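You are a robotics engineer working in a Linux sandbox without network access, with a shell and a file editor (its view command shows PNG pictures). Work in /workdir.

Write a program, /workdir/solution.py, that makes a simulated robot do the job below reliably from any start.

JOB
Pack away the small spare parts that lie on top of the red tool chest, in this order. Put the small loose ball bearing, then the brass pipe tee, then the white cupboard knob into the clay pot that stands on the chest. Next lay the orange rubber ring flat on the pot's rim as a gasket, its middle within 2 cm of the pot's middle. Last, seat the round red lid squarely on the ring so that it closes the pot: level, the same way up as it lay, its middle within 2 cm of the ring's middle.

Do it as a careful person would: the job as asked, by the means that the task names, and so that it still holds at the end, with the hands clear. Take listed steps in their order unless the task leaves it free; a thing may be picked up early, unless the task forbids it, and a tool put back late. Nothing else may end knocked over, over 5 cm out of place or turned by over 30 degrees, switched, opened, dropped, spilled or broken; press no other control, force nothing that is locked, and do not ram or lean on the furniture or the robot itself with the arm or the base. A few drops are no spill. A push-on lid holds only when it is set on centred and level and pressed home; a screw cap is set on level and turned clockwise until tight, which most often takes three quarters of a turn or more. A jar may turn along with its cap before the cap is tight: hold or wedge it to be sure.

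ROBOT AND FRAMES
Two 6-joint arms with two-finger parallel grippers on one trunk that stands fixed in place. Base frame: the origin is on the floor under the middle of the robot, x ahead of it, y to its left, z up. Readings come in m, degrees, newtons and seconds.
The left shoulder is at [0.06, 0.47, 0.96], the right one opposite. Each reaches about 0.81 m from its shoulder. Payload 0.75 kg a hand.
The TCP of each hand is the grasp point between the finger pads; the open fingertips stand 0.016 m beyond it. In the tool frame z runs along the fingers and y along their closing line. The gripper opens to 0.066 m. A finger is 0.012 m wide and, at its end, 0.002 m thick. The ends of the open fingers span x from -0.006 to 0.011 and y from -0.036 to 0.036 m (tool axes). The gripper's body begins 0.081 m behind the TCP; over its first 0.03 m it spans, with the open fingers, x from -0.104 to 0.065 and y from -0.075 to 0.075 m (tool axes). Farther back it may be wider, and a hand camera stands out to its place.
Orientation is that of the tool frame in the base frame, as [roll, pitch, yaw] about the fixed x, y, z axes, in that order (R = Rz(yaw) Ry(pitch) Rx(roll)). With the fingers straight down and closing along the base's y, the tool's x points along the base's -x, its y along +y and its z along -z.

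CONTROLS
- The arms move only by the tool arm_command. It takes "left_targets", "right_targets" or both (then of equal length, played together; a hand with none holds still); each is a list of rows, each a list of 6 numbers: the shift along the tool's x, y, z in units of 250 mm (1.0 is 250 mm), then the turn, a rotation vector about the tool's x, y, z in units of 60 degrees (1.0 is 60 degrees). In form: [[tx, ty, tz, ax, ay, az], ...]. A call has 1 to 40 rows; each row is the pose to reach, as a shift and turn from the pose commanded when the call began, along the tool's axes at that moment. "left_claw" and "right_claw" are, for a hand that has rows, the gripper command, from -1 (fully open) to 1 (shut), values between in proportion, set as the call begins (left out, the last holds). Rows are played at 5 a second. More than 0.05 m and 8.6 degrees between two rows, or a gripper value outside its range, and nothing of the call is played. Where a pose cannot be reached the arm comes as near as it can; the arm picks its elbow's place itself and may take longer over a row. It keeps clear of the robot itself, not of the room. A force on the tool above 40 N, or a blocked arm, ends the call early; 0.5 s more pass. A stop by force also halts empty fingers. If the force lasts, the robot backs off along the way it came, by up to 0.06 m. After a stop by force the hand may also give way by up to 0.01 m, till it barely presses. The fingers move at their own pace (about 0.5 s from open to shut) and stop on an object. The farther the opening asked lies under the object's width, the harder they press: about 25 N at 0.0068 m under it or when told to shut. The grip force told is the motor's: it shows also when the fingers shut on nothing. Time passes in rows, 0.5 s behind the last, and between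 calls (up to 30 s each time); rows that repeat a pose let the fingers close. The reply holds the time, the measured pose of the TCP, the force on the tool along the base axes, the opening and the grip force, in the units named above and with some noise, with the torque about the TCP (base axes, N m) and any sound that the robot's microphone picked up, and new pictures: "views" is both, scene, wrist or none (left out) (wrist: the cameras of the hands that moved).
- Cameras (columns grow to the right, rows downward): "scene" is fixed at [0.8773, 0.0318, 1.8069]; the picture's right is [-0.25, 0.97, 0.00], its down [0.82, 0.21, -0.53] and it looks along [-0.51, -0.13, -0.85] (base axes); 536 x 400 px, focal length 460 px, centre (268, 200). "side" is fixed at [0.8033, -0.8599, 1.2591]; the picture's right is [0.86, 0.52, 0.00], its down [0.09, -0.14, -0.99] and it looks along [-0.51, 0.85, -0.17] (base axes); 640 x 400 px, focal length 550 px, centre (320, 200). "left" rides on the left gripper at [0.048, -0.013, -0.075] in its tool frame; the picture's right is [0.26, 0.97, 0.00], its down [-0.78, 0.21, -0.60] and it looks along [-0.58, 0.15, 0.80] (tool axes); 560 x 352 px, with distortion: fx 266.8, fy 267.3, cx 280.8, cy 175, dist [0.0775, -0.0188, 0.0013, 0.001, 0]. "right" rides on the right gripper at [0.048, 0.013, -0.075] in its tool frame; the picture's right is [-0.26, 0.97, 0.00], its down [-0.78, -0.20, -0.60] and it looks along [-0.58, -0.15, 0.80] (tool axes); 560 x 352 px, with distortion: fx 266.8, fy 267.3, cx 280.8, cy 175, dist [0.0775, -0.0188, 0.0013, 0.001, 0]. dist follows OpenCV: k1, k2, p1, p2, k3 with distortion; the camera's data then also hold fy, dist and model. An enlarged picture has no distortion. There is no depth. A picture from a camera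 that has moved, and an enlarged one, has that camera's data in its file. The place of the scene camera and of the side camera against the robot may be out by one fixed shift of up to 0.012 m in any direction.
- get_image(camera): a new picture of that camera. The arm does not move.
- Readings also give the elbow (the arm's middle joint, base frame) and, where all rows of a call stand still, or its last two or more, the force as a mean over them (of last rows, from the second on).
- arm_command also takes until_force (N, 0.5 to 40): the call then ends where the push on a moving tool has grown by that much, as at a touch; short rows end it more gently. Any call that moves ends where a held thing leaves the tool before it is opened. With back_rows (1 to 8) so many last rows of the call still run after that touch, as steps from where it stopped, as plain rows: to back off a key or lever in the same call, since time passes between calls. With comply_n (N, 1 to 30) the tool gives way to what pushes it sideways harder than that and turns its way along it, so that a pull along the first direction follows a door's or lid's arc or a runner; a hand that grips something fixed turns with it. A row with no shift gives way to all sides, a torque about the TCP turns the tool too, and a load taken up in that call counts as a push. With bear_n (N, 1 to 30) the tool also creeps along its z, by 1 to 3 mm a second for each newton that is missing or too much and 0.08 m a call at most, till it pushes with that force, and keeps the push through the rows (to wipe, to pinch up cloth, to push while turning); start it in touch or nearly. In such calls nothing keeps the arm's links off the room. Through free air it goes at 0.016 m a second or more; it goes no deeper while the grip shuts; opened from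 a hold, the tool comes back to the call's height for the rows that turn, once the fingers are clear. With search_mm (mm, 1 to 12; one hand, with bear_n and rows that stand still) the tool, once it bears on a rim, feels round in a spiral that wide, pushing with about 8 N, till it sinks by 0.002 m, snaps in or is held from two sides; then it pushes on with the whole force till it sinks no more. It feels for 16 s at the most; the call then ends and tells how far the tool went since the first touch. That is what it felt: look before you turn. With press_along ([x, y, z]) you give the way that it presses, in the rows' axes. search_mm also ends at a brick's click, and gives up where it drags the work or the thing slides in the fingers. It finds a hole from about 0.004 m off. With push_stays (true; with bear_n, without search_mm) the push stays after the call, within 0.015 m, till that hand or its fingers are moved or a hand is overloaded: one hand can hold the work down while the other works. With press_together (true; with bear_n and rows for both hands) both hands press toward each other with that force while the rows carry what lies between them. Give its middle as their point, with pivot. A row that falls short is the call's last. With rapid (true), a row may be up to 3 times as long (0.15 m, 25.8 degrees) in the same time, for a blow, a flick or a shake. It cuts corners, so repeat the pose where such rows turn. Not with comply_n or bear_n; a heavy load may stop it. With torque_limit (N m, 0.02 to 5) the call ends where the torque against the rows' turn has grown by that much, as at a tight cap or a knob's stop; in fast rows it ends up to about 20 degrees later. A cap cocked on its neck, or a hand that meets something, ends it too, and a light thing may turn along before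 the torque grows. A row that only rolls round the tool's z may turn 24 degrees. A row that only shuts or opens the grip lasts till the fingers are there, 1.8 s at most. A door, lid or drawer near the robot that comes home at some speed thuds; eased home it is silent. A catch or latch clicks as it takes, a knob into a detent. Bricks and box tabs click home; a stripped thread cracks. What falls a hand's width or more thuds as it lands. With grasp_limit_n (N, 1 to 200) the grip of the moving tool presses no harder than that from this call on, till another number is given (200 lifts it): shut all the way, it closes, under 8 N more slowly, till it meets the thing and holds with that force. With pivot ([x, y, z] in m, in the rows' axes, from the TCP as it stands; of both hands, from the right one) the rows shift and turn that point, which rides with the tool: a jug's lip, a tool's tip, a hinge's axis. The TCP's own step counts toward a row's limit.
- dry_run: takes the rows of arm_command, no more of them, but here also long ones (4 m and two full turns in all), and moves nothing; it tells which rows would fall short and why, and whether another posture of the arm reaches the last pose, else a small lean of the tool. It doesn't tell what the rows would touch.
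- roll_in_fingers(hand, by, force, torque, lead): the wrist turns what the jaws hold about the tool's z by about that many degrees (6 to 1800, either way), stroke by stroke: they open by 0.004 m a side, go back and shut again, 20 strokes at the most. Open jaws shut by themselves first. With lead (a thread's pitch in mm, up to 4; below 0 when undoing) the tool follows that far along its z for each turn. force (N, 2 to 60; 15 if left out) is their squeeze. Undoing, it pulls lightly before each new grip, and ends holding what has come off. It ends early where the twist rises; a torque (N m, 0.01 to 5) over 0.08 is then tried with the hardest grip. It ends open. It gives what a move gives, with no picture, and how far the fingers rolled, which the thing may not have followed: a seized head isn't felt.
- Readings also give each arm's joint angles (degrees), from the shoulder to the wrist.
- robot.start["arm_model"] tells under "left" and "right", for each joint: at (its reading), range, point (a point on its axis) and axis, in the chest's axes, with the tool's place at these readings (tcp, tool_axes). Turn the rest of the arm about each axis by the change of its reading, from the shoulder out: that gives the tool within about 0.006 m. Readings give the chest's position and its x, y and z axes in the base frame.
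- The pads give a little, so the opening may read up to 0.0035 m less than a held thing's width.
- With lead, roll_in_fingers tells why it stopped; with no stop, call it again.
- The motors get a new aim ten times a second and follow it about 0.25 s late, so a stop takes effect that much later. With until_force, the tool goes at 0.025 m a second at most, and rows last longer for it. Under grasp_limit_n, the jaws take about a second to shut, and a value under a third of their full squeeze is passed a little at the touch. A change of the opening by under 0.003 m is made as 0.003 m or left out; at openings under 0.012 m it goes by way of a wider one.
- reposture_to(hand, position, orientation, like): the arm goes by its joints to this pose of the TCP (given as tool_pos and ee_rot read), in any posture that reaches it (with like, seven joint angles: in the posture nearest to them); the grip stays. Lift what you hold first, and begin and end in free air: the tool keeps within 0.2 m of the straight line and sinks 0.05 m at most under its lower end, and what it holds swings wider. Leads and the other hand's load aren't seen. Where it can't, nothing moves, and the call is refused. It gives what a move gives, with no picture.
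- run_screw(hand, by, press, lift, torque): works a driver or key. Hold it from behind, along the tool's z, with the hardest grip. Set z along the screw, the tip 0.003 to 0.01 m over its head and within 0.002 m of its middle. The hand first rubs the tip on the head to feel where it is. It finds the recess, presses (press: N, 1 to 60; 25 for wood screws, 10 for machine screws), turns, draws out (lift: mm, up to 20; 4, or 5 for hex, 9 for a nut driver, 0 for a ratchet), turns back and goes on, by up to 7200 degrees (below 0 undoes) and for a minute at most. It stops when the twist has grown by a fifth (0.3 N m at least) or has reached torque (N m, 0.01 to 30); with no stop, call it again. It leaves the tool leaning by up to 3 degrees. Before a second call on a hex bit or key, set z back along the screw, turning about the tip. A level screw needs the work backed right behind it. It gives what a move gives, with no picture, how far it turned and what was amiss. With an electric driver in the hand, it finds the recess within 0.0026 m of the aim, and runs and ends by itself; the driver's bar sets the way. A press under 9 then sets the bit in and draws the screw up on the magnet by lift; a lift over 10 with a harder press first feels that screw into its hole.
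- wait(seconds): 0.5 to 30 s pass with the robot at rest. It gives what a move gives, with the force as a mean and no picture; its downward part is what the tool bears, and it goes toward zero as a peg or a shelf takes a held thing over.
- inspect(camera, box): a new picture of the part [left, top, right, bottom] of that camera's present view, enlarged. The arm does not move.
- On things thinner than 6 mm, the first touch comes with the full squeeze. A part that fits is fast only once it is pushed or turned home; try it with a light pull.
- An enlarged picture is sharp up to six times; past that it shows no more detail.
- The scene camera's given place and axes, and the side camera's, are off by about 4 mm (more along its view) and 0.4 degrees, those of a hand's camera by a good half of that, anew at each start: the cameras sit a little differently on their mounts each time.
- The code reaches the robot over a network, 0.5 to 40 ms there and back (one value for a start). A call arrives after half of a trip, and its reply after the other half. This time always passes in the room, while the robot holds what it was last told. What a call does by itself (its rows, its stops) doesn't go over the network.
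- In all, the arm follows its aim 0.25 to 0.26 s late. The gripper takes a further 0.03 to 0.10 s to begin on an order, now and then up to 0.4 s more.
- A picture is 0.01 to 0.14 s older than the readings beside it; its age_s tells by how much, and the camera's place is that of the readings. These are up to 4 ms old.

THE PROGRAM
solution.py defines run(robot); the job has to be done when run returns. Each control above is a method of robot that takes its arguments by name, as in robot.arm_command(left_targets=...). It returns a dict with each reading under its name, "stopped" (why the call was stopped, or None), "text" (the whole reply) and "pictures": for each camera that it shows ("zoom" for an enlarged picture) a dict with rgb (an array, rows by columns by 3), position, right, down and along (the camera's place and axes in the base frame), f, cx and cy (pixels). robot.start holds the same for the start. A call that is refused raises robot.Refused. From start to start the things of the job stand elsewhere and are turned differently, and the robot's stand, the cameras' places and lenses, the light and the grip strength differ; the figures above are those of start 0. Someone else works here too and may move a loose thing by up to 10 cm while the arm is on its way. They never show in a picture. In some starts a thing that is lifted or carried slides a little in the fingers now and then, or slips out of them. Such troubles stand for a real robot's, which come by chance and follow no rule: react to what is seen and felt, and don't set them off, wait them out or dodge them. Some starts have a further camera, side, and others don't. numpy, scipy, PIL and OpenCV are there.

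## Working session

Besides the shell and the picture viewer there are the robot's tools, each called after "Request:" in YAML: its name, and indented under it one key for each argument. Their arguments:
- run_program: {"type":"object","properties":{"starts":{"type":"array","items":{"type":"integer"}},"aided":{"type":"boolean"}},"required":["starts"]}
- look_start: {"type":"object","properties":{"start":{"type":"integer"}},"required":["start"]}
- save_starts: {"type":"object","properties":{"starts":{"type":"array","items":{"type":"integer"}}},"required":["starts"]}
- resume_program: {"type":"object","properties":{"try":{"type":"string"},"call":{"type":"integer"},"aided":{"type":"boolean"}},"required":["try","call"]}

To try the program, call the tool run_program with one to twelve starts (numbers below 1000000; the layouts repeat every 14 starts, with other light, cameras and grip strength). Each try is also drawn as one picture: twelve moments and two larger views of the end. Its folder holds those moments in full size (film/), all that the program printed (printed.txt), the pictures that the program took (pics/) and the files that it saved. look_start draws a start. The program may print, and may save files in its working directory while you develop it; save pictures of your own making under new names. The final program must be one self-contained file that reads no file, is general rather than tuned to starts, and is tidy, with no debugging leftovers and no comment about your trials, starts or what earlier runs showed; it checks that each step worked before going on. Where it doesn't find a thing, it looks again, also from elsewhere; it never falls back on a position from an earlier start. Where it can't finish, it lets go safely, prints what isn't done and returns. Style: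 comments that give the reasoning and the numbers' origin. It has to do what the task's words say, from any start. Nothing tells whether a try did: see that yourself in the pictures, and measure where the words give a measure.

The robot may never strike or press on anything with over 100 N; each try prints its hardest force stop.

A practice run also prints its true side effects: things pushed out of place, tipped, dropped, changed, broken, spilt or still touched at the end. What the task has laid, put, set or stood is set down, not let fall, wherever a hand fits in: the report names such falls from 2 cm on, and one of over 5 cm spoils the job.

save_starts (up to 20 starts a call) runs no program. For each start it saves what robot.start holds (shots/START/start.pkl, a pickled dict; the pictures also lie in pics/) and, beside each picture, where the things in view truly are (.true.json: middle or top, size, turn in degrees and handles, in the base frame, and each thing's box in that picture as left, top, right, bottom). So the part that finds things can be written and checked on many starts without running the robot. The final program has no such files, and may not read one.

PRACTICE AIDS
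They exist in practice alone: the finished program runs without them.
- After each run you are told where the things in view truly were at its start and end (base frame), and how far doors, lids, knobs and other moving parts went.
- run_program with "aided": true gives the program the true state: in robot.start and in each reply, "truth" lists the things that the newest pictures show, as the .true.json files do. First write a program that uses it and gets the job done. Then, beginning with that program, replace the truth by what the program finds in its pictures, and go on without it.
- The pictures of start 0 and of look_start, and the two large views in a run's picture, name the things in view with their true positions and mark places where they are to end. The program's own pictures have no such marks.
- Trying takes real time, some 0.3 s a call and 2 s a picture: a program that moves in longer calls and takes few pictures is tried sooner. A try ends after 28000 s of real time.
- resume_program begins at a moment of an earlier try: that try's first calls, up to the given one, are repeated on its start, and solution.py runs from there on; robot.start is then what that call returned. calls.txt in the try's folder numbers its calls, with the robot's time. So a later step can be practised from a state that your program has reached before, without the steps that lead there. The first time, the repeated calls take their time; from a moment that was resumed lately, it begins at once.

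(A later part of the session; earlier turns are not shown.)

```bash
cd /workdir; sed -n 335,416p dev/p2_vision.py
```

```text
    def outline(self, pose, lens, backdrop):
        points = pose(self.points)
        points = points[lens.depth(points) > 0.03]
        pixels = lens.project(points)
        along = lens.project(points + MM * pose.R[:, 0]) - pixels
        inward = lens.project(points - MM * pose.R[:, 1]) - pixels
        normals = along[:, ::-1] * [1, -1] / (norm(along, 1)[:, None] + 1e-9)
        return points, normals * np.sign(np.sum(normals * inward, 1))[:, None]


@dataclass
class Match:
    """How one thing's outline fits a picture."""
    thing: Thing
    pixels: np.ndarray
    jacobian: np.ndarray    # px along the normal for each error in the belief
    offsets: np.ndarray     # px from the outline to the step found in the picture
    found: np.ndarray
    sigma: np.ndarray
    visible: float          # share of the outline

    @property
    def hits(self):
        return int(np.sum(self.found & (np.abs(self.offsets) < 0.8 * self.sigma)))

    @property
    def quality(self):
        return self.hits / max(len(self.offsets), 8)

    def confirms(self, coloured):
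        """Whether the thing is there, given the share of its area that shows its colour."""
        if self.thing.kind is RING and self.thing.on_pot:
            # Half of the hole's outline would also fit the pot's bare mouth.
            return self.quality * self.visible > 0.62
        # Blur can wash out a thin mark's colour; then the outline has to fit all the better.
        return self.quality > 0.55 and (isinstance(self.thing, MatEdge) or (
            self.visible > 0.2 and coloured > (0.05 if self.quality > 0.9 else 0.3)))


class World:
    """Keeps the belief in step with the pictures."""

    def __init__(self):
        self.belief = Belief()
        self.arms = []
        self.things = {kind: Thing(kind, self.belief)
                       for kind in (POT, RING, BLOCK, LID, BEARING, TEE, KNOB)}
        self.mat, self.edges = None, []
        # Blur and bloom make bright things look some tenths of a pixel larger.
        self.bloom = self.belief.add([0.0])

    def placed(self):
        return [thing for thing in self.things.values() if thing.rest is not None]

    def lens(self, view, x=None):
        return Lens(view.source.camera(view, self.belief.mean if x is None else x)[0], view.picture)

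    def mat_mask(self, lens, margin):
        """The mat in a picture, grown by margin. It is drawn in tiles for the lens's distortion."""
        mask = np.zeros(lens.size[::-1], np.uint8)
        xs, ys = (np.linspace(-1, 1, 9) * (size / 2 + margin) for size in MAT_SIZE)
        for i in range(8):
            for j in range(8):
                tile = self.mat(grid(xs[i:i + 2], ys[j:j + 2], 0))
                if lens.depth(tile).min() > 0.01:
                    fill(mask, lens.project(tile))
        return mask

    def robot_mask(self, view, lens, x):
        """What the robot hides in a view."""
        mask = np.zeros(lens.size[::-1], np.uint8)
        for arm in self.arms:
            tool = arm.true_tool(view.joints[arm], x)[0]
            hulls = [tool(hull) for hull in finger_hulls(view.gaps[arm])]
            if arm is not view.source:
                joints = forward(arm.name, view.joints[arm])[2]
                cube = 0.035 * np.vstack([grid((-1, 1), (-1, 1), z) for z in (-1, 1)])
                hulls += [tool(np.vstack([BODY_SKIN, BODY_SKIN - 0.06 * UP]))]
                hulls += [np.vstack([cube + a, cube + b]) for a, b in
                          ((joints[1], joints[2]), (joints[2], joints[3]),
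                           (joints[3], tool(-0.12 * UP)))]
                hulls = [hull for hull in hulls if lens.depth(hull).min() > 0.05]
```

```bash
cd /workdir; cat dev/p3_arm.py dev/p4_plan.py
```

```text
# ---------------------------------------------------------------- moving an arm

class Arm:
    """Moves an arm to true poses, allowing for its joints' offsets and friction."""

    # Friction lets each joint trail its command by this much, whichever way it last went
    # (measured in free air). Commands lead by as much.
    PLAY = np.array([0.17, 1.05, 0.36, 0.17, 0.35, 0.15]) * DEG
    # Fixed offsets of the joints: the hand is off by degrees, the fingertips by millimetres.
    OFFSETS = np.array([1.2, 0.8, 0.8, 3.0, 2.0, 3.0]) * DEG
    # What these don't explain (backlash, bending) changes over some degrees of travel.
    WANDER = np.array([0.10, 0.08, 0.10, 0.30, 0.25, 0.25]) * DEG

    def __init__(self, name, robot, world):
        self.name, self.robot, self.world, self.belief = name, robot, world, world.belief
        self.offsets = self.belief.add(self.OFFSETS)
        self.wander = self.belief.add(self.WANDER)
        self.sag = self.belief.add([1.0 * DEG])
        self.mount = self.belief.add([2.5 * MM] * 3 + [0.25 * DEG] * 3)
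        self.read(robot.start)
        self.aim = self.joints.copy()   # the joints last commanded
        self.lead = np.zeros(6)         # the part of the aim that is there for friction
        self.bias = np.zeros(6)         # the part that is there for sag
        self.stopped = None

    def read(self, reply):
        axes = Rotation.from_euler("xyz", reply[self.name + "_ee_rot"], degrees=True).as_matrix()
        self.joints = inverse(self.name, Pose(np.array(reply[self.name + "_tool_pos"]), axes))
        self.gap = max(reply[self.name + "_finger_gap"], 0.0)

    def lever(self, q):
        """How far the wrist stands out beyond its usual 0.5 m; the shoulder sags by that."""
        return UPPER_ARM * np.cos(q[1]) + FOREARM * np.cos(q[1] + q[2]) - 0.5

    def error(self, q, x):
        error = x[self.offsets] + x[self.wander]
        error[1] += x[self.sag][0] * self.lever(q)
        return error

    def true_tool(self, q, x):
        """The tool's true pose at these readings, and how each error moves it."""
        tool, axes, points = forward(self.name, q + self.error(q, x))
        twists = np.zeros((len(x), 6))
        twists[self.offsets] = twists[self.wander] = np.hstack([np.cross(points, axes), axes])
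        twists[self.sag] = twists[self.offsets][1] * self.lever(q)
        return tool, twists

    def camera(self, view, x):
        tool, twists = self.true_tool(view.joints[self], x)
        mount = forward(self.name, view.joints[self])[0].inverse() * view.given
        pose = tool * mount.nudged(x[self.mount])
        twists[self.mount] = free_twists(tool.R, pose.p)
        return pose, twists

    @property
    def tool(self):
        return self.tool_at(self.joints)

    def tool_at(self, q):
        return forward(self.name, q + self.error(q, self.belief.mean))[0]

    def joints_for(self, tool):
        q = inverse(self.name, tool)
        return q - self.error(q, self.belief.mean)

    def reaches(self, tool, spare=0.0):
        if norm(tool.p - HAND_LENGTH * tool.R[:, 2] - SHOULDERS[self.name]) > REACH - spare:
            return False
        q = inverse(self.name, tool)
        return bool(np.all(q > JOINT_LOW) and np.all(q < JOINT_HIGH))

    def send(self, aims, gap=None, look=False):
        """Play joint aims as rows. Gives the hand's view at the end if look is set."""
        start = forward(self.name, self.aim)[0].inverse()
        steps = [start * forward(self.name, q)[0] for q in aims]
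        call = {self.name + "_targets": [
            [*map(float, step.p / 0.25), *map(float, turn_vector(step.R) / (60 * DEG))]
            for step in steps]}
        if gap is not None:
            call[self.name + "_claw"] = float(np.clip(1 - 2 * gap / FULL_GAP, -1, 1))
        if look:
            call["views"] = "wrist"
        reply = self.robot.arm_command(**call)
        before = self.joints
        for arm in self.world.arms:
            arm.read(reply)
        self.belief.fade(self.wander, np.exp(-norm(self.joints - before) / (25 * DEG)),
                         np.diag(self.WANDER ** 2))
        self.aim = aims[-1]
        self.stopped = reply["stopped"] or ("out of reach" in reply["text"] and "out of reach")
        if self.stopped:
            # After a stop the commanded pose is the measured one.
            self.aim = self.joints
        return View(reply["pictures"][self.name], self, self.world.arms) if look else None

    def follow(self, path, gap=None, look=False, touching=False, retries=2):
        """Go through joint readings, one a row. If touching, falling short is to be expected."""
        aims, last = [self.aim], self.joints
        for q in path:
            # A joint that is to turn by 0.1 degrees or more gets its whole lead.
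            self.lead = np.clip(self.lead + (q - last) * self.PLAY / (0.05 * DEG),
                                -self.PLAY, self.PLAY)
            aim, last = q + self.bias + self.lead, q
            step = forward(self.name, aims[-1])[0].inverse() * forward(self.name, aim)[0]
            # A row may span 50 mm and 8.6 degrees.
            rows = int(max(norm(step.p) / 0.042, norm(turn_vector(step.R)) / (7.2 * DEG))) + 1
            aims += list(np.linspace(aims[-1], aim, rows + 1)[1:])
        # Pictures lag by up to 0.14 s, so the hand has to be at rest by then.
        aims = aims[1:] + aims[-1:] * 2
        view = None
        while aims:
            rows, aims = aims[:40], aims[40:]
            view = self.send(rows, gap, look and not aims)
            if not self.stopped:
                continue
            if "left the tool" in self.stopped:
                raise Slip("it has slipped out of the fingers")
            if "force" not in self.stopped or touching or not retries:
                raise Trouble(f"the {self.name} arm was {self.stopped}")
            # The joints' friction alone can read as 40 N, so the rest is tried at half speed.
            rest = path[int(np.argmin(norm(np.array(path) - self.joints, 1))):]
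            halves = [q for a, b in zip([self.joints] + rest, rest) for q in ((a + b) / 2, b)]
            return self.follow(halves, gap, look, retries=retries - 1)
        if not touching:
            self.bias += 0.8 * np.clip(path[-1] - self.joints, -1.5 * DEG, 1.5 * DEG)
        return view

    def line(self, goal, speed, **how):
        """Go straight to a true pose at that speed (m/s), slowing toward the end."""
        start = self.tool
        span = max(norm(goal.p - start.p), 0.2 * norm(turn_vector(goal.R @ start.R.T)))
        rows = int(1.25 * span / (0.2 * speed)) + 1
        parts = np.sin(np.linspace(0, 1, rows + 1)[1:] * 1.25) / np.sin(1.25)
        poses = [start.toward(goal, part) for part in parts]
        if inverse(self.name, goal)[2] < 8 * DEG:
            raise Trouble(f"a pose is out of the {self.name} arm's reach")
        return self.follow([self.joints_for(pose) for pose in poses], **how)

    def arrive(self, goal, speed, tolerance=0.002, **how):
        """Go straight to a pose, and make up for it where friction has held the hand back."""
        for _ in range(3):
            view = self.line(goal, speed, **how)
            if norm(self.tool(TIP) - goal(TIP)) < tolerance:
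                break
        return view

    def bear_down(self, goal, speed):
        """Aim ever lower than a pose until the hand falls 4 mm short, so that it is sure to rest
        on what is under it. The arm gives 0.5 N for each mm."""
        for depth in (0.005, 0.008, 0.011):
            aim = goal.shifted(-depth * UP)
            self.line(aim, speed, touching=True)
            if (self.tool.p - aim.p)[2] > 0.004:
                break

    def set_gap(self, gap, look=False):
        """Move the fingers alone; the arm keeps its aim, and so its push."""
        return self.send([self.aim] * 4, gap, look)


# ---------------------------------------------------------------- planning

# An empty hand's tips travel this high, well over the closed pot's 85 mm.
CRUISE = TOP + 0.12


def tips_at(point, axes):
    return Pose(point - axes @ TIP, axes)


def strain(arm, tool, spare=0.003):
    """A cost for a pose: twisted wrists and a stretched elbow follow their commands worst."""
    if not arm.reaches(tool, spare):
        return np.inf
    q = inverse(arm.name, tool) / DEG
    return abs(q[3]) / 40 + abs(q[5]) / 90 + 2 * ramp(q[2], 38, 20)


def drawn_back(arm, tool, distance):
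    """The pose that far back along the fingers, and nearer the shoulder where reach asks it."""
    pose = tool.shifted(-distance * tool.R[:, 2])
    inward = -turn_z(heading_from(arm.name, pose.p))[:, 0]
    for _ in range(50):
        if arm.reaches(pose, min(0.2 * distance, 0.015)):
            break
        pose = pose.shifted(0.002 * inward)
    return pose


def hover(arm, tool):
    """The pose at cruising height from which the fingers point at their goal."""
    return drawn_back(arm, tool, max(CRUISE - tool(TIP)[2], 0) / max(-tool.R[2, 2], 0.5))


def posts_of(things):
    """Rows of x, y, radius and top."""
    rows = [[*thing.pose(MM * np.array([x, y, 0.0]))[:2], MM * radius, thing.pose.p[2] + MM * top]
            for thing in things for x, y, radius, top in thing.kind.posts]
    return np.array(rows + [[0, 0, 0, 0]])


def clearance(points, posts):
    beside = norm(points[:, None, :2] - posts[:, :2], 2) - posts[:, 2]
    return np.maximum(beside, points[:, None, 2] - posts[:, 3]).min()


def lift_needed(points, posts):
    """How much higher points have to be to pass safely: 30 mm over the mat, which clears any
    small part that someone puts there, and 20 mm over and beside the posts, with ramps."""
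    beside = norm(points[:, None, :2] - posts[:, :2], 2) - posts[:, 2]
    floor = np.max(posts[:, 3] + 0.02 - 1.5 * np.maximum(beside - 0.02, 0), 1)
    return np.max(np.maximum(floor, TOP + 0.03) - points[:, 2])


def tool_on(kind, span, side, tilt):
    """The tool's pose, in the thing's frame, that takes it across a span from either side."""
    axes = hand_axes(np.arctan2(span.across[1], span.across[0]) + side * np.pi / 2, tilt)
    # A leaning fingertip (10 mm wide) leads with its corner, and holds a low wall by that alone.
    corner = axes[:, 0] * 5 * MM * np.clip(tilt / (25 * DEG), -1, 1)
    if kind not in (RING, LID):
        corner[:2] = 0
    return tips_at(span.middle - kind.sink * MM * UP - corner, axes)


@dataclass
class Grip:
    arm: Arm
    local: Pose     # the tool in the thing's frame
    width: float

    @property
    def opening(self):
        """8 mm to spare on either side."""
        return self.width + 0.016


def crowding(arm, tool, gap, posts):
    """A cost for how near the posts and the mat come to the hand on its way down to a pose."""
    high = hover(arm, tool)
    if not (arm.reaches(high) and arm.reaches(tool.shifted(0.012 * UP))):
        return np.inf
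    skin = hand_skin(gap)
    way = np.vstack([tool.toward(high, part)(skin) for part in np.linspace(0, 1, 6)])
    room = min(clearance(way, posts), tool(BODY_SKIN)[:, 2].min() - TOP - 0.004)
    return 6 * ramp(room, 0.014, 0.002) if room > 0.002 else np.inf


def plan_grip(arms, kind, pose, posts, onward=lambda grip, tilt: 0):
    """The cheapest grip that is within reach and clear of the posts, or None.
    onward(grip, tilt) is the cost of what is to follow it."""
    options = []
    # Where there are few spans to choose from, the hand may also have to lean backward.
    tilts = np.arange(-24 if len(kind.spans) < 3 else 0, 45, 4) * DEG
    for arm, span, side, tilt in product(arms, kind.spans, (-1, 1), tilts):
        grip = Grip(arm, tool_on(kind, span, side, tilt), span.width)
        cost = abs(tilt) / (10 * DEG) + strain(arm, pose * grip.local)
        if cost < np.inf:
            options.append((cost, grip, tilt))
    best = (np.inf, None)
    for cost, grip, tilt in sorted(options, key=lambda option: option[0]):
        if cost >= best[0]:
            break
        cost += onward(grip, tilt)
        if cost >= best[0]:
            continue
        goal = pose * grip.local
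        # The camera should see the thing on the way in, from 50 mm off.
        eye = goal(np.array([0.048, 0, -0.075 - 0.05]))
        sight = clearance(np.linspace(pose.p + 0.01 * UP, eye, 12), posts)
        cost += crowding(grip.arm, goal, grip.opening, posts) + 3 * (sight < 0.004)
        if cost < best[0]:
            best = (cost, grip)
    return best[1]


def plan_level(arm, held, centre, spare, extra=lambda tool: 0):
    """The cost and the easiest tool pose, or None, that lays a held thing level at centre."""
    tools = [Pose(centre, turn_z(yaw)) * held.inverse() for yaw in ROUND]
    costs = [strain(arm, tool.shifted(0.012 * UP), spare) + extra(tool)
             if arm.reaches(tool) else np.inf for tool in tools]
    return min(costs), tools[int(np.argmin(costs))] if min(costs) < np.inf else None


def lean_to_reach(arm, point):
    """The least tilt with which the fingertips reach a point, heading straight out."""
    for tilt in np.arange(0, 46, 3) * DEG:
        if arm.reaches(tips_at(point, hand_axes(heading_from(arm.name, point), tilt)), 0.008):
            return tilt
    return np.inf


def plan_drop(arm, load, gap, pot, lowest, posts):
    """The tool's pose that takes a load (points in the tool's frame) deepest into the pot along
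    the fingers, but no lower than lowest, with room to open to gap. None if there is none."""
    rim = pot + POT_HEIGHT * UP
    points = np.vstack([hand_skin(gap), load])
    best = (np.inf, None)
    for heading in heading_from(arm.name, pot) + np.array([0, -15, 15]) * DEG:
        for tilt in np.arange(0, 41, 4) * DEG:
            axes = hand_axes(heading, tilt)
            turned = (points - TIP) @ axes.T
            depths = np.arange(-30, 50)[:, None] * MM * axes[:, 2]
            for shift in np.arange(-16, 9, 2) * MM:
                tips = shift * turn_z(heading)[:, 0] + depths
                at = turned + tips[:, None]
                radius, z = norm(at[..., :2], 2), at[..., 2]
                wall = np.interp(z, [POT_FLOOR - POT_HEIGHT, 0], [POT_FLOOR_RADIUS, POT_MOUTH])
                # 2.5 mm is twice what the hand misses its aim by.
                hits = (z < 2.5 * MM) & (radius > wall - 2.5 * MM) & (radius < 0.046)
                bottom = rim[2] + z[:, -len(load):].min(1)
                stop = np.argmax(hits.any(1) | (bottom < lowest)) - 1
                cost = bottom[stop] + 0.1 * MM * tilt / DEG
                if stop < 0 or tips[stop, 2] > -0.005 or cost >= best[0]:
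                    continue
                tool = tips_at(rim + tips[stop], axes)
                cost += MM * strain(arm, tool)
                if (cost < best[0] and arm.reaches(tool.shifted(-0.04 * axes[:, 2]))
                        and clearance(tool(BODY_SKIN), posts) > 0.005):
                    best = (cost, tool)
    return best[1]
```

```bash
cd /workdir; cat dev/p5_job.py
```

```text
# ---------------------------------------------------------------- the job

ORDER = (BEARING, TEE, KNOB, RING, LID)
SLOW, BRISK = 0.04, 0.12    # m/s: near things, and in free air
# Leaning more, the fingers hardly get into the pot and the camera looks past the chest.
MOST_LEAN = 31 * DEG
ATTEMPTS = 12               # for each thing; passing it from arm to arm takes one, too


def parking(arm):
    """Beside the robot and out of the scene camera's way, with the floor behind the fingers."""
    side = np.sign(SHOULDERS[arm.name][1])
    return Pose(np.array([0.25, side * 0.62, 1.10]), hand_axes(side * 40 * DEG, -15 * DEG))


def spread_about(pivot, origin, shift, spin):
    """Covariance of a pose at origin that may shift, and turn about a pivot."""
    lever = np.eye(6)
    lever[:3, 3:] = np.cross(np.eye(3), origin - pivot).T
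    return lever @ spread(shift, spin) @ lever.T


def alike(one, other, distance, angle):
    return norm(one.p - other.p) < distance and norm(turn_vector(one.R @ other.R.T)) < angle


class Job:
    def __init__(self, robot):
        self.robot, self.world = robot, World()
        self.arms = self.world.arms = [Arm(name, robot, self.world) for name in SHOULDERS]
        self.scene = FixedCamera("scene", self.world.belief)
        self.overview = View(robot.start["pictures"]["scene"], self.scene, self.arms)
        self.things = self.world.things
        self.pot, self.ring, self.lid = (self.things[kind] for kind in (POT, RING, LID))
        self.packed = []    # the things that are in or on the pot
        self.tried = []     # the tool's poses in earlier attempts to grip this thing
        self.attempts = dict.fromkeys(self.things.values(), 0)

    # ------------------------------------------------------------ looking

    def look(self):
        reply = self.robot.get_image(camera="scene")
        self.overview = View(reply["pictures"]["scene"], self.scene, self.arms)
        return self.overview

    def zoom(self, point, radius):
        """The scene camera's enlarged view of that radius round a point; None if out of view."""
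        lens = self.world.lens(self.overview)
        half = radius * lens.focal[0] / lens.depth(point)
        pixel = lens.project(point)
        if not lens.shows(pixel, -0.5 * half):
            return None
        pixel = np.clip(pixel, half, lens.size - half)
        box = [int(v) for v in (*(pixel - half), *(pixel + half))]
        reply = self.robot.inspect(camera="scene", box=box)
        return View(reply["pictures"]["zoom"], self.scene, self.arms)

    def zoom_on_pot(self):
        return self.zoom(self.pot.last + POT_HEIGHT * UP, 0.075)

    def peer(self, point):
        """The view of the nearer hand from 150 mm over the mat; None if that hand isn't free."""
        arm = min(self.arms, key=lambda arm: norm(point - SHOULDERS[arm.name]))
        axes = hand_axes(heading_from(arm.name, point), 0)
        pose = drawn_back(arm, tips_at(np.append(point[:2], TOP), axes), 0.15)
        if arm.reaches(pose) and not self.held_by(arm):
            return self.travel(arm, pose, FULL_GAP, look=True)
        return None

    def lost(self, things):
        return [thing for thing in things if thing.rest is None and thing not in self.packed]

    def forget(self, thing):
        """A thing's place is no longer known, nor that of what lies on it."""
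        stack = [self.pot, *(top for top in (self.ring, self.lid) if top.on_pot)]
        for lost in stack[stack.index(thing):] if thing in stack else [thing]:
            lost.forget()
            if lost in self.packed:
                self.packed.remove(lost)

    def learn(self, view):
        """Track a view and forget the places that have turned out empty; gives what is seen."""
        seen, missing = self.world.track(view) if view else ({}, ())
        for thing in missing:
            if not thing.holder:
                self.forget(thing)
        # The fingers' gap tells whether a thing is still held, but not for the lid's thin wall.
        if self.lid.holder and self.lid in missing:
            raise Slip("it is no longer seen in the fingers")
        return seen

    def find(self, view, thing):
        """Search a view for a thing: on the mat and, if its turn has come, on the pot."""
        if view is None or self.world.find(view, thing):
            return view is not None
        if (thing not in (self.ring, self.lid) or self.to_do()[0] is not thing
                or self.pot.rest is None or not self.attempts[thing]):
            return False
        seat, lens = self.seat_of(thing), self.world.lens(view)
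        return lens.shows(lens.project(seat)) and self.world.try_places(
            view, thing, [(thing.kind, point, 0) for point in [seat, *(seat + circle(18, 0, 6))]])

    def search_views(self, near):
        """Ever more laborious views of the mat, those around a point first."""
        spots = self.world.mat(grid((-0.14, 0, 0.14), (-0.24, -0.08, 0.08, 0.24), 0))
        spots = sorted(spots, key=lambda spot: norm(spot - near))
        for spot in [near] + spots[:3]:
            yield self.zoom(spot, 0.11)
        for arm in self.arms:
            self.stand_back(arm)
        yield self.look()
        for spot in [near] + spots:
            yield self.zoom(spot, 0.11)
        # What hides behind the pot shows from the robot's side.
        yield from map(self.peer, [near] + spots)

    def locate(self, needed):
        """Look for all things whose place is not known, until the needed ones are found.
        Gives those of them that no view shows."""
        def scan(view):
            self.learn(view)
            for thing in self.lost(self.things.values()):
                self.find(view, thing)
            return not self.lost(needed)

        if not scan(self.look()):
            near = [t.last for t in self.lost(needed) + [self.pot] if t.last is not None]
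            any(map(scan, self.search_views(near[0] if near else self.world.mat.p)))
        return self.lost(needed)

    def expect(self, thing, views):
        """Learn from views until one shows a thing in its place; else it has to be sought."""
        if not any(thing in self.learn(view) for view in views):
            self.forget(thing)
            raise Trouble(f"the {thing.kind.name} is not seen where it was")

    def offset_on_pot(self, thing):
        """How far ring or lid is off its seat, once its outline fits level at the seat's height."""
        def views():
            yield self.zoom_on_pot()
            yield self.peer(self.pot.last)
            for arm in self.arms:
                self.stand_back(arm)
            yield self.zoom_on_pot()

        self.expect(thing, views())
        return norm((thing.pose.p - self.seat_of(thing))[:2])

    # ------------------------------------------------------------ moving

    def held_by(self, arm):
        return next((t for t in self.things.values() if t.holder is arm), None)

    def too_low_by(self, arm, pose):
        """How much higher the hand has to be to travel. A load goes no higher than the things
        around it ask, so that it has not far to fall if it slips."""
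        thing = self.held_by(arm)
        if not thing or self.lost(self.things.values()):
            return CRUISE - pose(TIP)[2]
        return lift_needed(pose(np.vstack([hand_skin(arm.gap), thing.load])), self.posts(thing))

    def raised(self, arm, pose):
        """The pose drawn back along the fingers until the hand can travel from there."""
        distance = 0.0
        for _ in range(6):
            distance += max(self.too_low_by(arm, drawn_back(arm, pose, distance)), 0)
        return drawn_back(arm, pose, distance)

    def rise(self, arm, look=False):
        """Straight up for the first 12 mm, then back along the fingers."""
        if self.too_low_by(arm, arm.tool) < 0.012:
            return None
        if arm.reaches(arm.tool.shifted(0.012 * UP), spare=-0.004):
            arm.line(arm.tool.shifted(0.012 * UP), SLOW)
        return arm.line(self.raised(arm, arm.tool), BRISK, look=look)

    def cruise(self, arm, goal, gap=None, look=False):
        """Go by the joints, which never leaves the reach, at the height that each place asks."""
        self.rise(arm)
        end, laden = arm.joints_for(goal), bool(self.held_by(arm))
        rows = int(max(norm(goal.p - arm.tool.p) / (0.02 if laden else 0.03),
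                       np.abs(end - arm.joints).max() / (6 * DEG))) + 2
        path = []
        for part in 0.5 - 0.5 * np.cos(np.linspace(0, np.pi, rows + 1)[1:-1]):
            pose = arm.tool_at(arm.joints + part * (end - arm.joints))
            lift = self.too_low_by(arm, pose)
            if laden or lift > 0:
                pose = drawn_back(arm, pose.shifted(lift * UP), 0)
            path.append(arm.joints_for(pose))
        return arm.follow(path + [end], gap, look)

    def stand_back(self, arm):
        """Park; with something in the hand, stay over the mat in case it slips."""
        goal = parking(arm)
        if self.held_by(arm):
            corner = self.world.mat(np.array([-0.13, np.sign(goal.p[1]) * 0.24, 0]))
            goal = self.raised(arm, tips_at(corner, hand_axes(heading_from(arm.name, corner), 0)))
        if norm(goal.p - arm.tool.p) > 0.03:
            self.cruise(arm, goal)

    def travel(self, arm, goal, gap=None, look=False):
        """Only one arm is over the chest at a time."""
        for other in self.arms:
            if other is not arm:
                self.stand_back(other)
        return self.cruise(arm, goal, gap, look)

    # ------------------------------------------------------------ choosing

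    def seat_of(self, thing):
        """The point where the ring's or the lid's foot belongs."""
        if thing is self.lid:
            return np.append(self.ring.pose.p[:2], TOP + POT_HEIGHT + RING_HEIGHT)
        return self.pot.pose.p + POT_HEIGHT * UP

    def lean_at_pot(self, arm):
        return lean_to_reach(arm, self.pot.pose.p + (POT_HEIGHT - 0.01) * UP)

    def posts(self, thing, at_pot=False):
        """What a hand that handles this thing has to keep clear of."""
        spared = [thing, self.pot, *self.packed] if at_pot else [thing]
        return posts_of(other for other in self.world.placed() if other not in spared)

    def free_spots(self, thing, arms):
        """Spots on the mat with room for a thing, those first that these arms reach best."""
        posts = self.posts(thing)
        size = MM * max(np.hypot(x, y) + radius for x, y, radius, _ in thing.kind.posts)
        costs = []
        # The spots keep 45 mm from the mat's edges.
        for spot in self.world.mat(grid(np.arange(-0.16, 0.1, 0.025),
                                        np.arange(-0.275, 0.28, 0.025), 0)):
            room = clearance(spot[None] - UP, posts) - size
            if room > 0.015:
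                leans = sum(lean_to_reach(arm, spot) for arm in arms)
                costs.append((leans / (10 * DEG) + 8 * ramp(room, 0.065, 0.015), spot))
        return [spot for cost, spot in sorted(costs, key=lambda entry: entry[0]) if cost < np.inf]

    def choose_grip(self, thing):
        """A grip with which that arm can finish the step or, failing that, pass the thing on."""
        leans = {arm: self.lean_at_pot(arm) for arm in self.arms}
        nearest = min(self.arms, key=leans.get)
        pose, posts = thing.pose, self.posts(thing, thing.on_pot)

        def plan(arms, goal):
            costs = {}

            def onward(grip, tilt):
                tool, held = pose * grip.local, grip.local.inverse()
                # The ring is so thin that over the pot's rim the fingers would take both.
                out = norm((tool(TIP) - self.pot.pose.p)[:2])
                if thing is self.ring and thing.on_pot and -0.005 < POT_RIM - out < 0.012:
                    return np.inf
                key = (grip.arm, tilt, held.p[1] > 0)
                if goal is None:
                    # Taken with the lean that the pot asks for, a part stays level all the way;
                    # one that slips out aslant lands on edge and rolls off.
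                    costs[key] = (leans[grip.arm] + 1.5 * abs(tilt - leans[grip.arm])) / (6 * DEG)
                elif key not in costs:
                    # 15 mm of reach are kept for how the thing comes to sit in the fingers.
                    costs[key] = plan_level(grip.arm, held, goal, 0.015)[0]
                # A grip that has failed here gives way to another.
                return costs[key] + 3 * sum(alike(tool, old, 0.02, 25 * DEG) for old in self.tried)

            return plan_grip(arms, thing.kind, pose, posts, onward)

        grip = plan([arm for arm in self.arms if arm is nearest or leans[arm] < MOST_LEAN],
                    self.seat_of(thing) if thing in (self.ring, self.lid) else None)
        for spot in [] if grip else self.free_spots(thing, self.arms)[:30:6]:
            grip = grip or plan(self.arms, spot)
        if grip is None:
            raise Trouble("no arm can get at it")
        return grip

    # ------------------------------------------------------------ steps

    def prepare(self):
        """Park, learn how the hands' cameras sit, and find the mat and the things on it."""
        for arm in self.arms:
            for tilt in (0, -12, 12):
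                pose = parking(arm)
                pose = Pose(pose.p, pose.R @ turn_y(tilt * DEG))
                if self.world.fit_fingers(self.cruise(arm, pose, FULL_GAP, look=True)):
                    break
        if not any(self.world.find_mat(self.look()) for _ in range(3)):
            raise GiveUp("the chest's top is not in view")
        self.locate(list(self.things.values()))

    def pick(self, thing):
        grip = self.choose_grip(thing)
        arm, planned, posture = grip.arm, thing.pose, thing.kind
        self.tried.append(planned * grip.local)

        def goal(back=0.0):
            return drawn_back(arm, thing.pose * grip.local, back)

        def check(view):
            """Someone may have moved it meanwhile; then this view is the first to search."""
            if thing not in self.learn(view):
                self.forget(thing)
                if not (self.find(view, thing) or self.find(self.zoom(thing.last, 0.11), thing)):
                    raise Trouble("it is not seen where it was")
            if thing.kind is not posture or not alike(thing.pose, planned, 0.02, 15 * DEG):
                raise Trouble("it lies otherwise than the grip was planned for")

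        check(self.travel(arm, hover(arm, goal()), FULL_GAP, look=True))
        if arm.tool(TIP)[2] > goal(0.06)(TIP)[2]:
            check(arm.line(goal(0.05), BRISK, look=True))
        check(arm.line(goal(0.028), SLOW, gap=grip.opening, look=True))
        arm.arrive(goal(0.012), SLOW)
        if thing is self.ring and not thing.on_pot:
            # Its wall is 3 mm high, so the tips have to be right down on the mat.
            arm.bear_down(goal(), SLOW)
        else:
            arm.line(goal(), SLOW, touching=True)
        arm.set_gap(0)
        # The pads give, so the gap reads up to 3.5 mm less than the width.
        if not -0.005 < arm.gap - grip.width < 0.003:
            arm.set_gap(grip.opening)
            self.forget(thing)
            raise Trouble("the fingers missed it")
        # Closing has drawn the thing onto the hand's middle plane, and may have turned it.
        held = arm.tool.inverse() * thing.pose
        held.p[1] = grip.local.inverse().p[1]
        thing.put(held, spread_about(TIP, held.p, (1.5, 0.7, 1.5), 4),
                  spread_about(TIP, held.p, (2, 0.3, 2), 4), arm)
        thing.width = grip.width
        self.learn(self.rise(arm, look=True))
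        self.check_hold(thing)
        self.tried.pop()

    def check_hold(self, thing):
        if thing is not self.lid and thing.holder.gap < 0.3 * thing.width:
            raise Slip("the fingers have shut on nothing")

    def carry(self, thing, plan, check):
        """Take a held thing to above the tool's pose that plan() gives, and plan anew if it has
        slid in the fingers meanwhile. Gives that pose; None if there is none within reach."""
        arm = thing.holder
        for _ in range(3):
            held, tool = thing.local, plan()
            if tool is None:
                break
            check(self.travel(arm, self.raised(arm, tool), look=True))
            if alike(held, thing.local, 0.003, 5 * DEG):
                break
        return tool

    def put_in_pot(self, thing):
        """Lower a part as far as the fingers fit, and let go. False if the arm can't reach."""
        arm, pot, planned = thing.holder, self.pot, self.pot.pose.p
        gap = max(thing.width, arm.gap) + 0.004
        # The parts already in the pot could lie on top of each other.
        lowest = TOP + POT_FLOOR + sum(part.kind.posts[-1][3] * MM for part in self.packed)
        posts = self.posts(thing, at_pot=True)

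        def goal(back=0.0):
            return tool.shifted(pot.pose.p - planned - back * tool.R[:, 2])

        def check(view):
            self.check_hold(thing)
            self.expect(pot, (look() for look in (lambda: view, self.zoom_on_pot)))

        tool = self.carry(thing, lambda: plan_drop(arm, thing.load, gap, planned, lowest, posts),
                          check)
        if tool is None:
            return False
        # This far back along the fingers the load is 8 mm clear of the rim.
        outside = (TOP + POT_HEIGHT + 0.008 - tool(thing.load)[:, 2].min()) / -tool.R[2, 2]
        check(arm.line(drawn_back(arm, goal(), outside), SLOW, look=True))
        check(arm.line(goal(outside / 2), SLOW, look=True))
        arm.line(goal(), SLOW, touching=True)
        self.check_hold(thing)
        arm.set_gap(gap)
        thing.forget()
        self.packed.append(thing)
        arm.line(goal(outside / 2), SLOW)
        self.learn(arm.line(hover(arm, goal()), BRISK, look=True))
        if self.find(self.zoom(pot.last, 0.11), thing):
            self.packed.remove(thing)
            raise Trouble("it lies beside the pot")
        return True

    def lay_down(self, thing, seat, bases=()):
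        """Set the held thing down level with its foot at seat(), on the mat or on the bases.
        False if the arm can't reach."""
        arm, opening = thing.holder, thing.width + 0.009
        posts = self.posts(thing, at_pot=bool(bases))

        def plan():
            return plan_level(arm, thing.local, seat(), 0.002,
                              lambda tool: crowding(arm, tool, opening, posts))[1]

        def goal(height):
            return Pose(seat() + height * UP - tool.R @ thing.local.p, tool.R)

        def check(view):
            self.learn(view)
            if bases:
                self.learn(self.zoom_on_pot())
            self.check_hold(thing)
            if self.lost(bases):
                raise Trouble("its seat is not where it was")

        tool = self.carry(thing, plan, check)
        if tool is None:
            return False
        check(arm.line(goal(0.012), SLOW, look=True))
        for tries_left in (2, 1, 0):
            arm.arrive(goal(0.007), SLOW)
            # Aiming 3 mm low makes a sure touch of no more than 1.5 N.
            check(arm.line(goal(-0.003), SLOW, look=True, touching=True))
            off = thing.pose.p - seat()
            if not (bases and tries_left) or (norm(off[:2]) < 0.002 and off[2] < 0.004):
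                break
            arm.line(arm.tool.shifted(0.008 * UP), SLOW)
        pose = thing.pose
        arm.set_gap(opening)
        thing.lay(np.append(pose.p[:2], seat()[2]), np.arctan2(pose.R[1, 0], pose.R[0, 0]), 2)
        self.rise(arm)
        self.learn(arm.set_gap(FULL_GAP, look=True))
        return True

    def set_aside(self, thing):
        """Put the held thing on the mat; if possible, where the arm nearest the pot can take it."""
        taker = min(self.arms, key=self.lean_at_pot) if self.pot.rest else thing.holder
        spots = self.free_spots(thing, {taker, thing.holder})[:80:2]
        handy = (spot for spot in spots
                 if plan_grip([taker], thing.kind, Pose(spot, thing.pose.R), self.posts(thing)))
        if not any(self.lay_down(thing, lambda: spot) for spot in chain(handy, spots)):
            raise Trouble("there is no spot to put it down")

    def is_seated(self, thing):
        """The task allows 20 mm. Beyond 5 mm the lid leaves a gap, which is worth a few more
        attempts; the ring can't be taken up from the rim unless it overhangs by 12 mm."""
        strict = thing is self.lid and self.attempts[thing] < 6
        return self.offset_on_pot(thing) < (0.005 if strict else 0.014)

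    def advance(self, thing):
        """One attempt at getting a thing to its place."""
        for other in map(self.held_by, self.arms):
            if other not in (None, thing):
                self.set_aside(other)
        unseen = self.locate([thing, self.pot])
        if unseen == [thing] and self.fell_in(thing):
            self.packed.append(thing)
            return
        if unseen and self.locate(unseen):
            raise GiveUp(f"no view shows the {unseen[0].kind.name}")
        if thing is not self.to_do()[0]:
            return
        if thing.on_pot and self.is_seated(thing):
            self.packed.append(thing)
            return
        if not thing.holder:
            # A lid that has slipped may have struck the ring on its way.
            if thing is self.lid and not thing.on_pot and not self.is_seated(self.ring):
                self.packed.remove(self.ring)
                return
            self.pick(thing)
        leans = [self.lean_at_pot(arm) for arm in self.arms]
        if self.lean_at_pot(thing.holder) <= max(MOST_LEAN, min(leans)):
            if thing in (self.ring, self.lid):
                bases = [self.pot, self.ring] if thing is self.lid else [self.pot]
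                if self.lay_down(thing, lambda: self.seat_of(thing), bases):
                    return
            elif self.put_in_pot(thing):
                return
        self.set_aside(thing)

    def fell_in(self, thing):
        """A part that slipped over the pot's mouth and is nowhere on the mat lies in the pot."""
        return (thing not in (self.ring, self.lid) and thing.last is not None
                and norm(thing.last - self.pot.last) < 0.06)

    def to_do(self):
        return [self.things[kind] for kind in ORDER if self.things[kind] not in self.packed]

    def attempt(self, label, step, *arguments):
        """Run a step; if it fails, say why and get the hands clear."""
        try:
            step(*arguments)
            return True
        except (Trouble, self.robot.Refused) as trouble:
            print(f"{label}: {trouble}")
            if isinstance(trouble, Slip):
                for thing in filter(None, map(self.held_by, self.arms)):
                    thing.forget()
        if step != self.rise:
            for arm in self.arms:
                self.attempt("lifting clear", self.rise, arm)
        return False

    def work(self):
        if not any(self.attempt("preparing", self.prepare) for _ in range(3)):
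            raise GiveUp("the arms do not get to their starting places")
        while self.to_do():
            thing = self.to_do()[0]
            self.attempts[thing] += 1
            if self.attempts[thing] > ATTEMPTS:
                raise GiveUp(f"the {thing.kind.name} could not be put in its place")
            self.attempt(thing.kind.name, self.advance, thing)

    def finish(self):
        """Set down what is still held, and take both hands away from the chest."""
        for arm in self.arms:
            for _ in range(3):
                if self.held_by(arm):
                    self.attempt("putting down", self.set_aside, self.held_by(arm))
            any(self.attempt("parking", self.stand_back, arm) for _ in range(3))


def run(robot):
    job = Job(robot)
    try:
        job.work()
    except GiveUp as reason:
        print(f"Stopping: {reason}.")
    job.finish()
    if job.to_do():
        print("Not in place:", ", ".join(thing.kind.name for thing in job.to_do()))
    else:
        print("The three parts are in the pot, and ring and lid close it.")
```

```bash
cd /workdir; cat dev/p8_drop.py dev/p9_log.py dev/replay.py; cat dev/truth.py; ls runs
```

```text
# test of the recovery: lets things fall on purpose
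_follow, _DROPS = Arm.follow, {}
def _drop(arm, path, gap=None, look=False, *a, **k):
    import sys
    thing = next((t for t in arm.world.things.values() if t.holder is arm), None)
    if thing and sys._getframe(1).f_code.co_name == 'cruise' and len(path) > 4 and not _DROPS.get(thing):
        _DROPS[thing] = 1
        rng = np.random.default_rng(int(abs(arm.robot.start['left_tool_pos'][0]) * 1e4) + len(_DROPS))
        n = int(rng.integers(1, len(path) - 1))
        _follow(arm, path[:n])
        z = thing.pose.p[2] - TOP
        try: _follow(arm, path[n:n + 2], thing.width + .012)
        except Slip: pass
        raise Slip(f'test drop from {z * 1e3:.0f}')
    return _follow(arm, path, gap, look, *a, **k)
Arm.follow = _drop


# ---- development only
import pickle as _pk, time as _time, traceback as _tb
_LOG = []
_NAMES = {'clay pot':POT,'bearing block':BLOCK,'rubber jar ring':RING,'spare jar lid':LID,'cupboard knob':KNOB,'pipe tee':TEE,'ball bearing':BEARING}
class _Rec:
    def __init__(s, rb):
        s.rb = rb; s.start = rb.start; s.Refused = rb.Refused; s.keep('start', {}, rb.start)
    def keep(s, name, k, r):
        c = dict(r); c['pictures'] = {n: dict(p, rgb=cv2.imencode('.png', p['rgb'])[1]) for n, p in r.get('pictures', {}).items()}
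        _LOG.append((name, k, c))
    def __getattr__(s, name):
        def call(**k):
            try: r = getattr(s.rb, name)(**k)
            except s.Refused as e:
                _LOG.append((name, k, str(e))); raise
            s.keep(name, k, r); return r
        return call
_run = run
def run(robot):
    t0 = _time.time()
    try: _run(_Rec(robot))
    except Exception: print(_tb.format_exc()[-700:])
    finally:
        _pk.dump(_LOG, open('log.pkl', 'wb')); print('calls', len(_LOG), 'real', round(_time.time() - t0), 'cpu', round(_time.process_time()))
"""replay.py RUN [first last] [-q] [-cur]: replays a try offline; overlays of the calls first..last go to /tmp/a.png"""
import os; os.environ["OMP_NUM_THREADS"]=os.environ["OPENBLAS_NUM_THREADS"]="1"
import sys,pickle,glob,traceback
sys.path.insert(0,'dev')
from mont import mont
args=[a for a in sys.argv[1:] if not a.startswith('-')]; flags=[a for a in sys.argv[1:] if a.startswith('-')]
D=glob.glob(f'runs/{args[0]}')[0]; lo,hi=(int(args[1]),int(args[2])) if len(args)>2 else (0,9999)
src=open('solution.py' if '-cur' in flags else D+'/solution.py').read().split('# ---- development only')[0]
exec(compile(src,'sol','exec'))
NAMES={'clay pot':POT,'bearing block':BLOCK,'rubber jar ring':RING,'spare jar lid':LID,'cupboard knob':KNOB,'pipe tee':TEE,'ball bearing':BEARING}
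SHORT={POT:'pot',BLOCK:'blk',RING:'ring',LID:'lid',KNOB:'knob',TEE:'tee',BEARING:'brg'}
L=pickle.load(open(D+'/log.pkl','rb'))
def dec(r):
    r=dict(r); r['pictures']={n:dict(p,rgb=cv2.imdecode(p['rgb'],1)) for n,p in r['pictures'].items()}; return r
class End(BaseException): pass
class RB:
    class Refused(Exception): pass
    def __init__(s): s.start=dec(L[0][2]); s.i=0; s.r=s.start
    def __getattr__(s,name):
        def call(**k):
            s.i+=1
            if s.i>=len(L) or s.i>hi: raise End
            n,k0,r=L[s.i]
            if n!=name: print('DIVERGED',s.i,n,name); raise End
            if isinstance(r,str): raise s.Refused(r)
            s.r=dec(r); return s.r
        return call
rb=RB(); ims=[]; labs=[]
def say(*a):
    if lo<=rb.i<=hi and '-q' not in flags: print(*a)
def overlay(w,v):
    im=v.picture['rgb'][...,::-1].copy(); x=w.belief.mean; lens=w.lens(v); hid=w.robot_mask(v,lens,x)
    if '-raw' in flags: return im
    cv2.drawContours(im,cv2.findContours(hid,0,1)[0],-1,(255,0,0),1)
    for m in w.matches(v,x,w.placed()+w.edges,hid,3):
        for u,d,f,s in zip(m.pixels,m.offsets,m.found,m.sigma): cv2.circle(im,tuple(np.int32(u*16)),10,(0,255,0) if f and abs(d)<.8*s else (255,0,255),-1,cv2.LINE_AA,4)
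    return im
f1=lambda v:'('+' '.join(f'{x:.1f}' for x in v)+')'
def rel(w):
    T={NAMES[t['name']]:t for t in rb.r.get('truth',[]) if t['name'] in NAMES}; out=[]
    for k,t in w.things.items():
        if t.rest is not None and (t.holder or t.pose.p[2]>TOP+.03):
            out.append(f"{SHORT[k]}@{f1((t.pose.p-w.things[POT].pose.p)*1e3) if w.things[POT].rest is not None else ''}t{np.degrees(np.arccos(min(1,t.pose.R[2,2]))):.0f}")
            if k in T and POT in T: out[-1]+=' true'+f1((np.array(T[k]['centre'])-[*T[POT]['centre'][:2],TOP])*1e3)+f"t{T[k]['tilt']}"
    return ' '.join(out)
_track=World.track
CASES=[]
def track(w,v,*a,**k):
    if '-dump' in flags:
        import copy
        arms=[(x,x.robot) for x in w.arms]
        for x,_ in arms: x.robot=None
        v._reliefs={}; v._colours={}; rgb=v.rgb; v.rgb=None
        CASES.append((D,rb.i,copy.deepcopy((w,v),{id(k):k for k in SHORT}),rb.r.get('truth'))); v.rgb=rgb
        for x,r in arms: x.robot=r
    res=_track(w,v,*a,**k); seen,missing=res
    if lo<=rb.i<=hi:
        x=w.belief.mean; ms=w.matches(v,x,w.placed(),w.robot_mask(v,w.lens(v),x),3)
        say(f'  {rb.i} view',v.source.name,' '.join(f"{SHORT.get(m.thing.kind,'?')}{'+' if m.thing in seen else '-' if m.thing in missing else '?'}{m.quality:.2f}" for m in ms),rel(w))
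        if labs and labs[-1]==rb.i: ims.pop(); labs.pop()
        ims.append(overlay(w,v)); labs.append(rb.i)
    return res
World.track=track
_send=Arm.send
def send(a,aims,gap=None,look=False,*aa,**k):
    v=_send(a,aims,gap,look,*aa,**k); t=a.tool; tip=t(TIP)
    near=min(a.world.placed(),key=lambda h:norm(h.pose.p[:2]-tip[:2])+9*(h.holder is not None),default=None)
    say(rb.i,a.name,len(aims),'rows tip',f1((tip-[0,0,TOP])*1e3),f"tilt {np.degrees(np.arccos(-t.R[2,2])):.0f} gap {a.gap*1e3:.1f}",'F',rb.r[a.name+'_wrist_force'],f"{SHORT.get(near.kind)}{f1((tip-near.pose.p)[:2]*1e3)}" if near else '',(a.stopped or '')[:70])
    return v
Arm.send=send
_follow=Arm.follow
def follow(a,path,*aa,**k):
    v=_follow(a,path,*aa,**k); say('     miss',f1((a.tool(TIP)-a.tool_at(path[-1])(TIP))*1e3)); return v
Arm.follow=follow
exec("\n".join(l for l in open(D+"/solution.py") if l.startswith("ORDER=")))
try: run(rb)
except End: pass
except Exception: traceback.print_exc(limit=-3)
if ims:
    sc=1.0 if len(ims)<=9 else .7
    mont(ims[:20],3 if len(ims)<=9 else 4,'/tmp/a.png',sc,labs)
"""truth.py RUN name [first last]: how a thing's true pose changed"""
import pickle,glob,sys
L=pickle.load(open(glob.glob(f'runs/{sys.argv[1]}')[0]+'/log.pkl','rb')); lo,hi=map(int,sys.argv[3:5]) if len(sys.argv)>3 else (0,9999); last=None; out=[]
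for i,(n,k,r) in enumerate(L):
    if isinstance(r,dict) and lo<=i<=hi:
        for t in r.get('truth',[]):
            if sys.argv[2] in t['name']:
                s=f"({t['centre'][0]*1e3:.0f} {t['centre'][1]*1e3:.0f} {t['centre'][2]*1e3-898:.0f}) y{t['yaw']:.0f} t{t['tilt']}"
                if s!=last: out.append(f'{i}:{s}')
                last=s
print(' | '.join(out))
002_start0
003_start0
003_start10
003_start3
004_start1
004_start4
004_start7
005_start20
005_start21
005_start22
005_start23
005_start24
005_start25
006_start0
007_start0
007_start7
008_start1
008_start2
008_start3
008_start6
008_start7
008_start8
009_start0
009_start1
009_start10
009_start11
009_start12
009_start13
009_start2
009_start4
009_start5
009_start6
009_start8
009_start9
010_start28
010_start29
010_start30
010_start31
010_start32
010_start33
010_start34
010_start35
011_start36
011_start37
011_start38
011_start39
011_start40
011_start41
011_start42
011_start43
```

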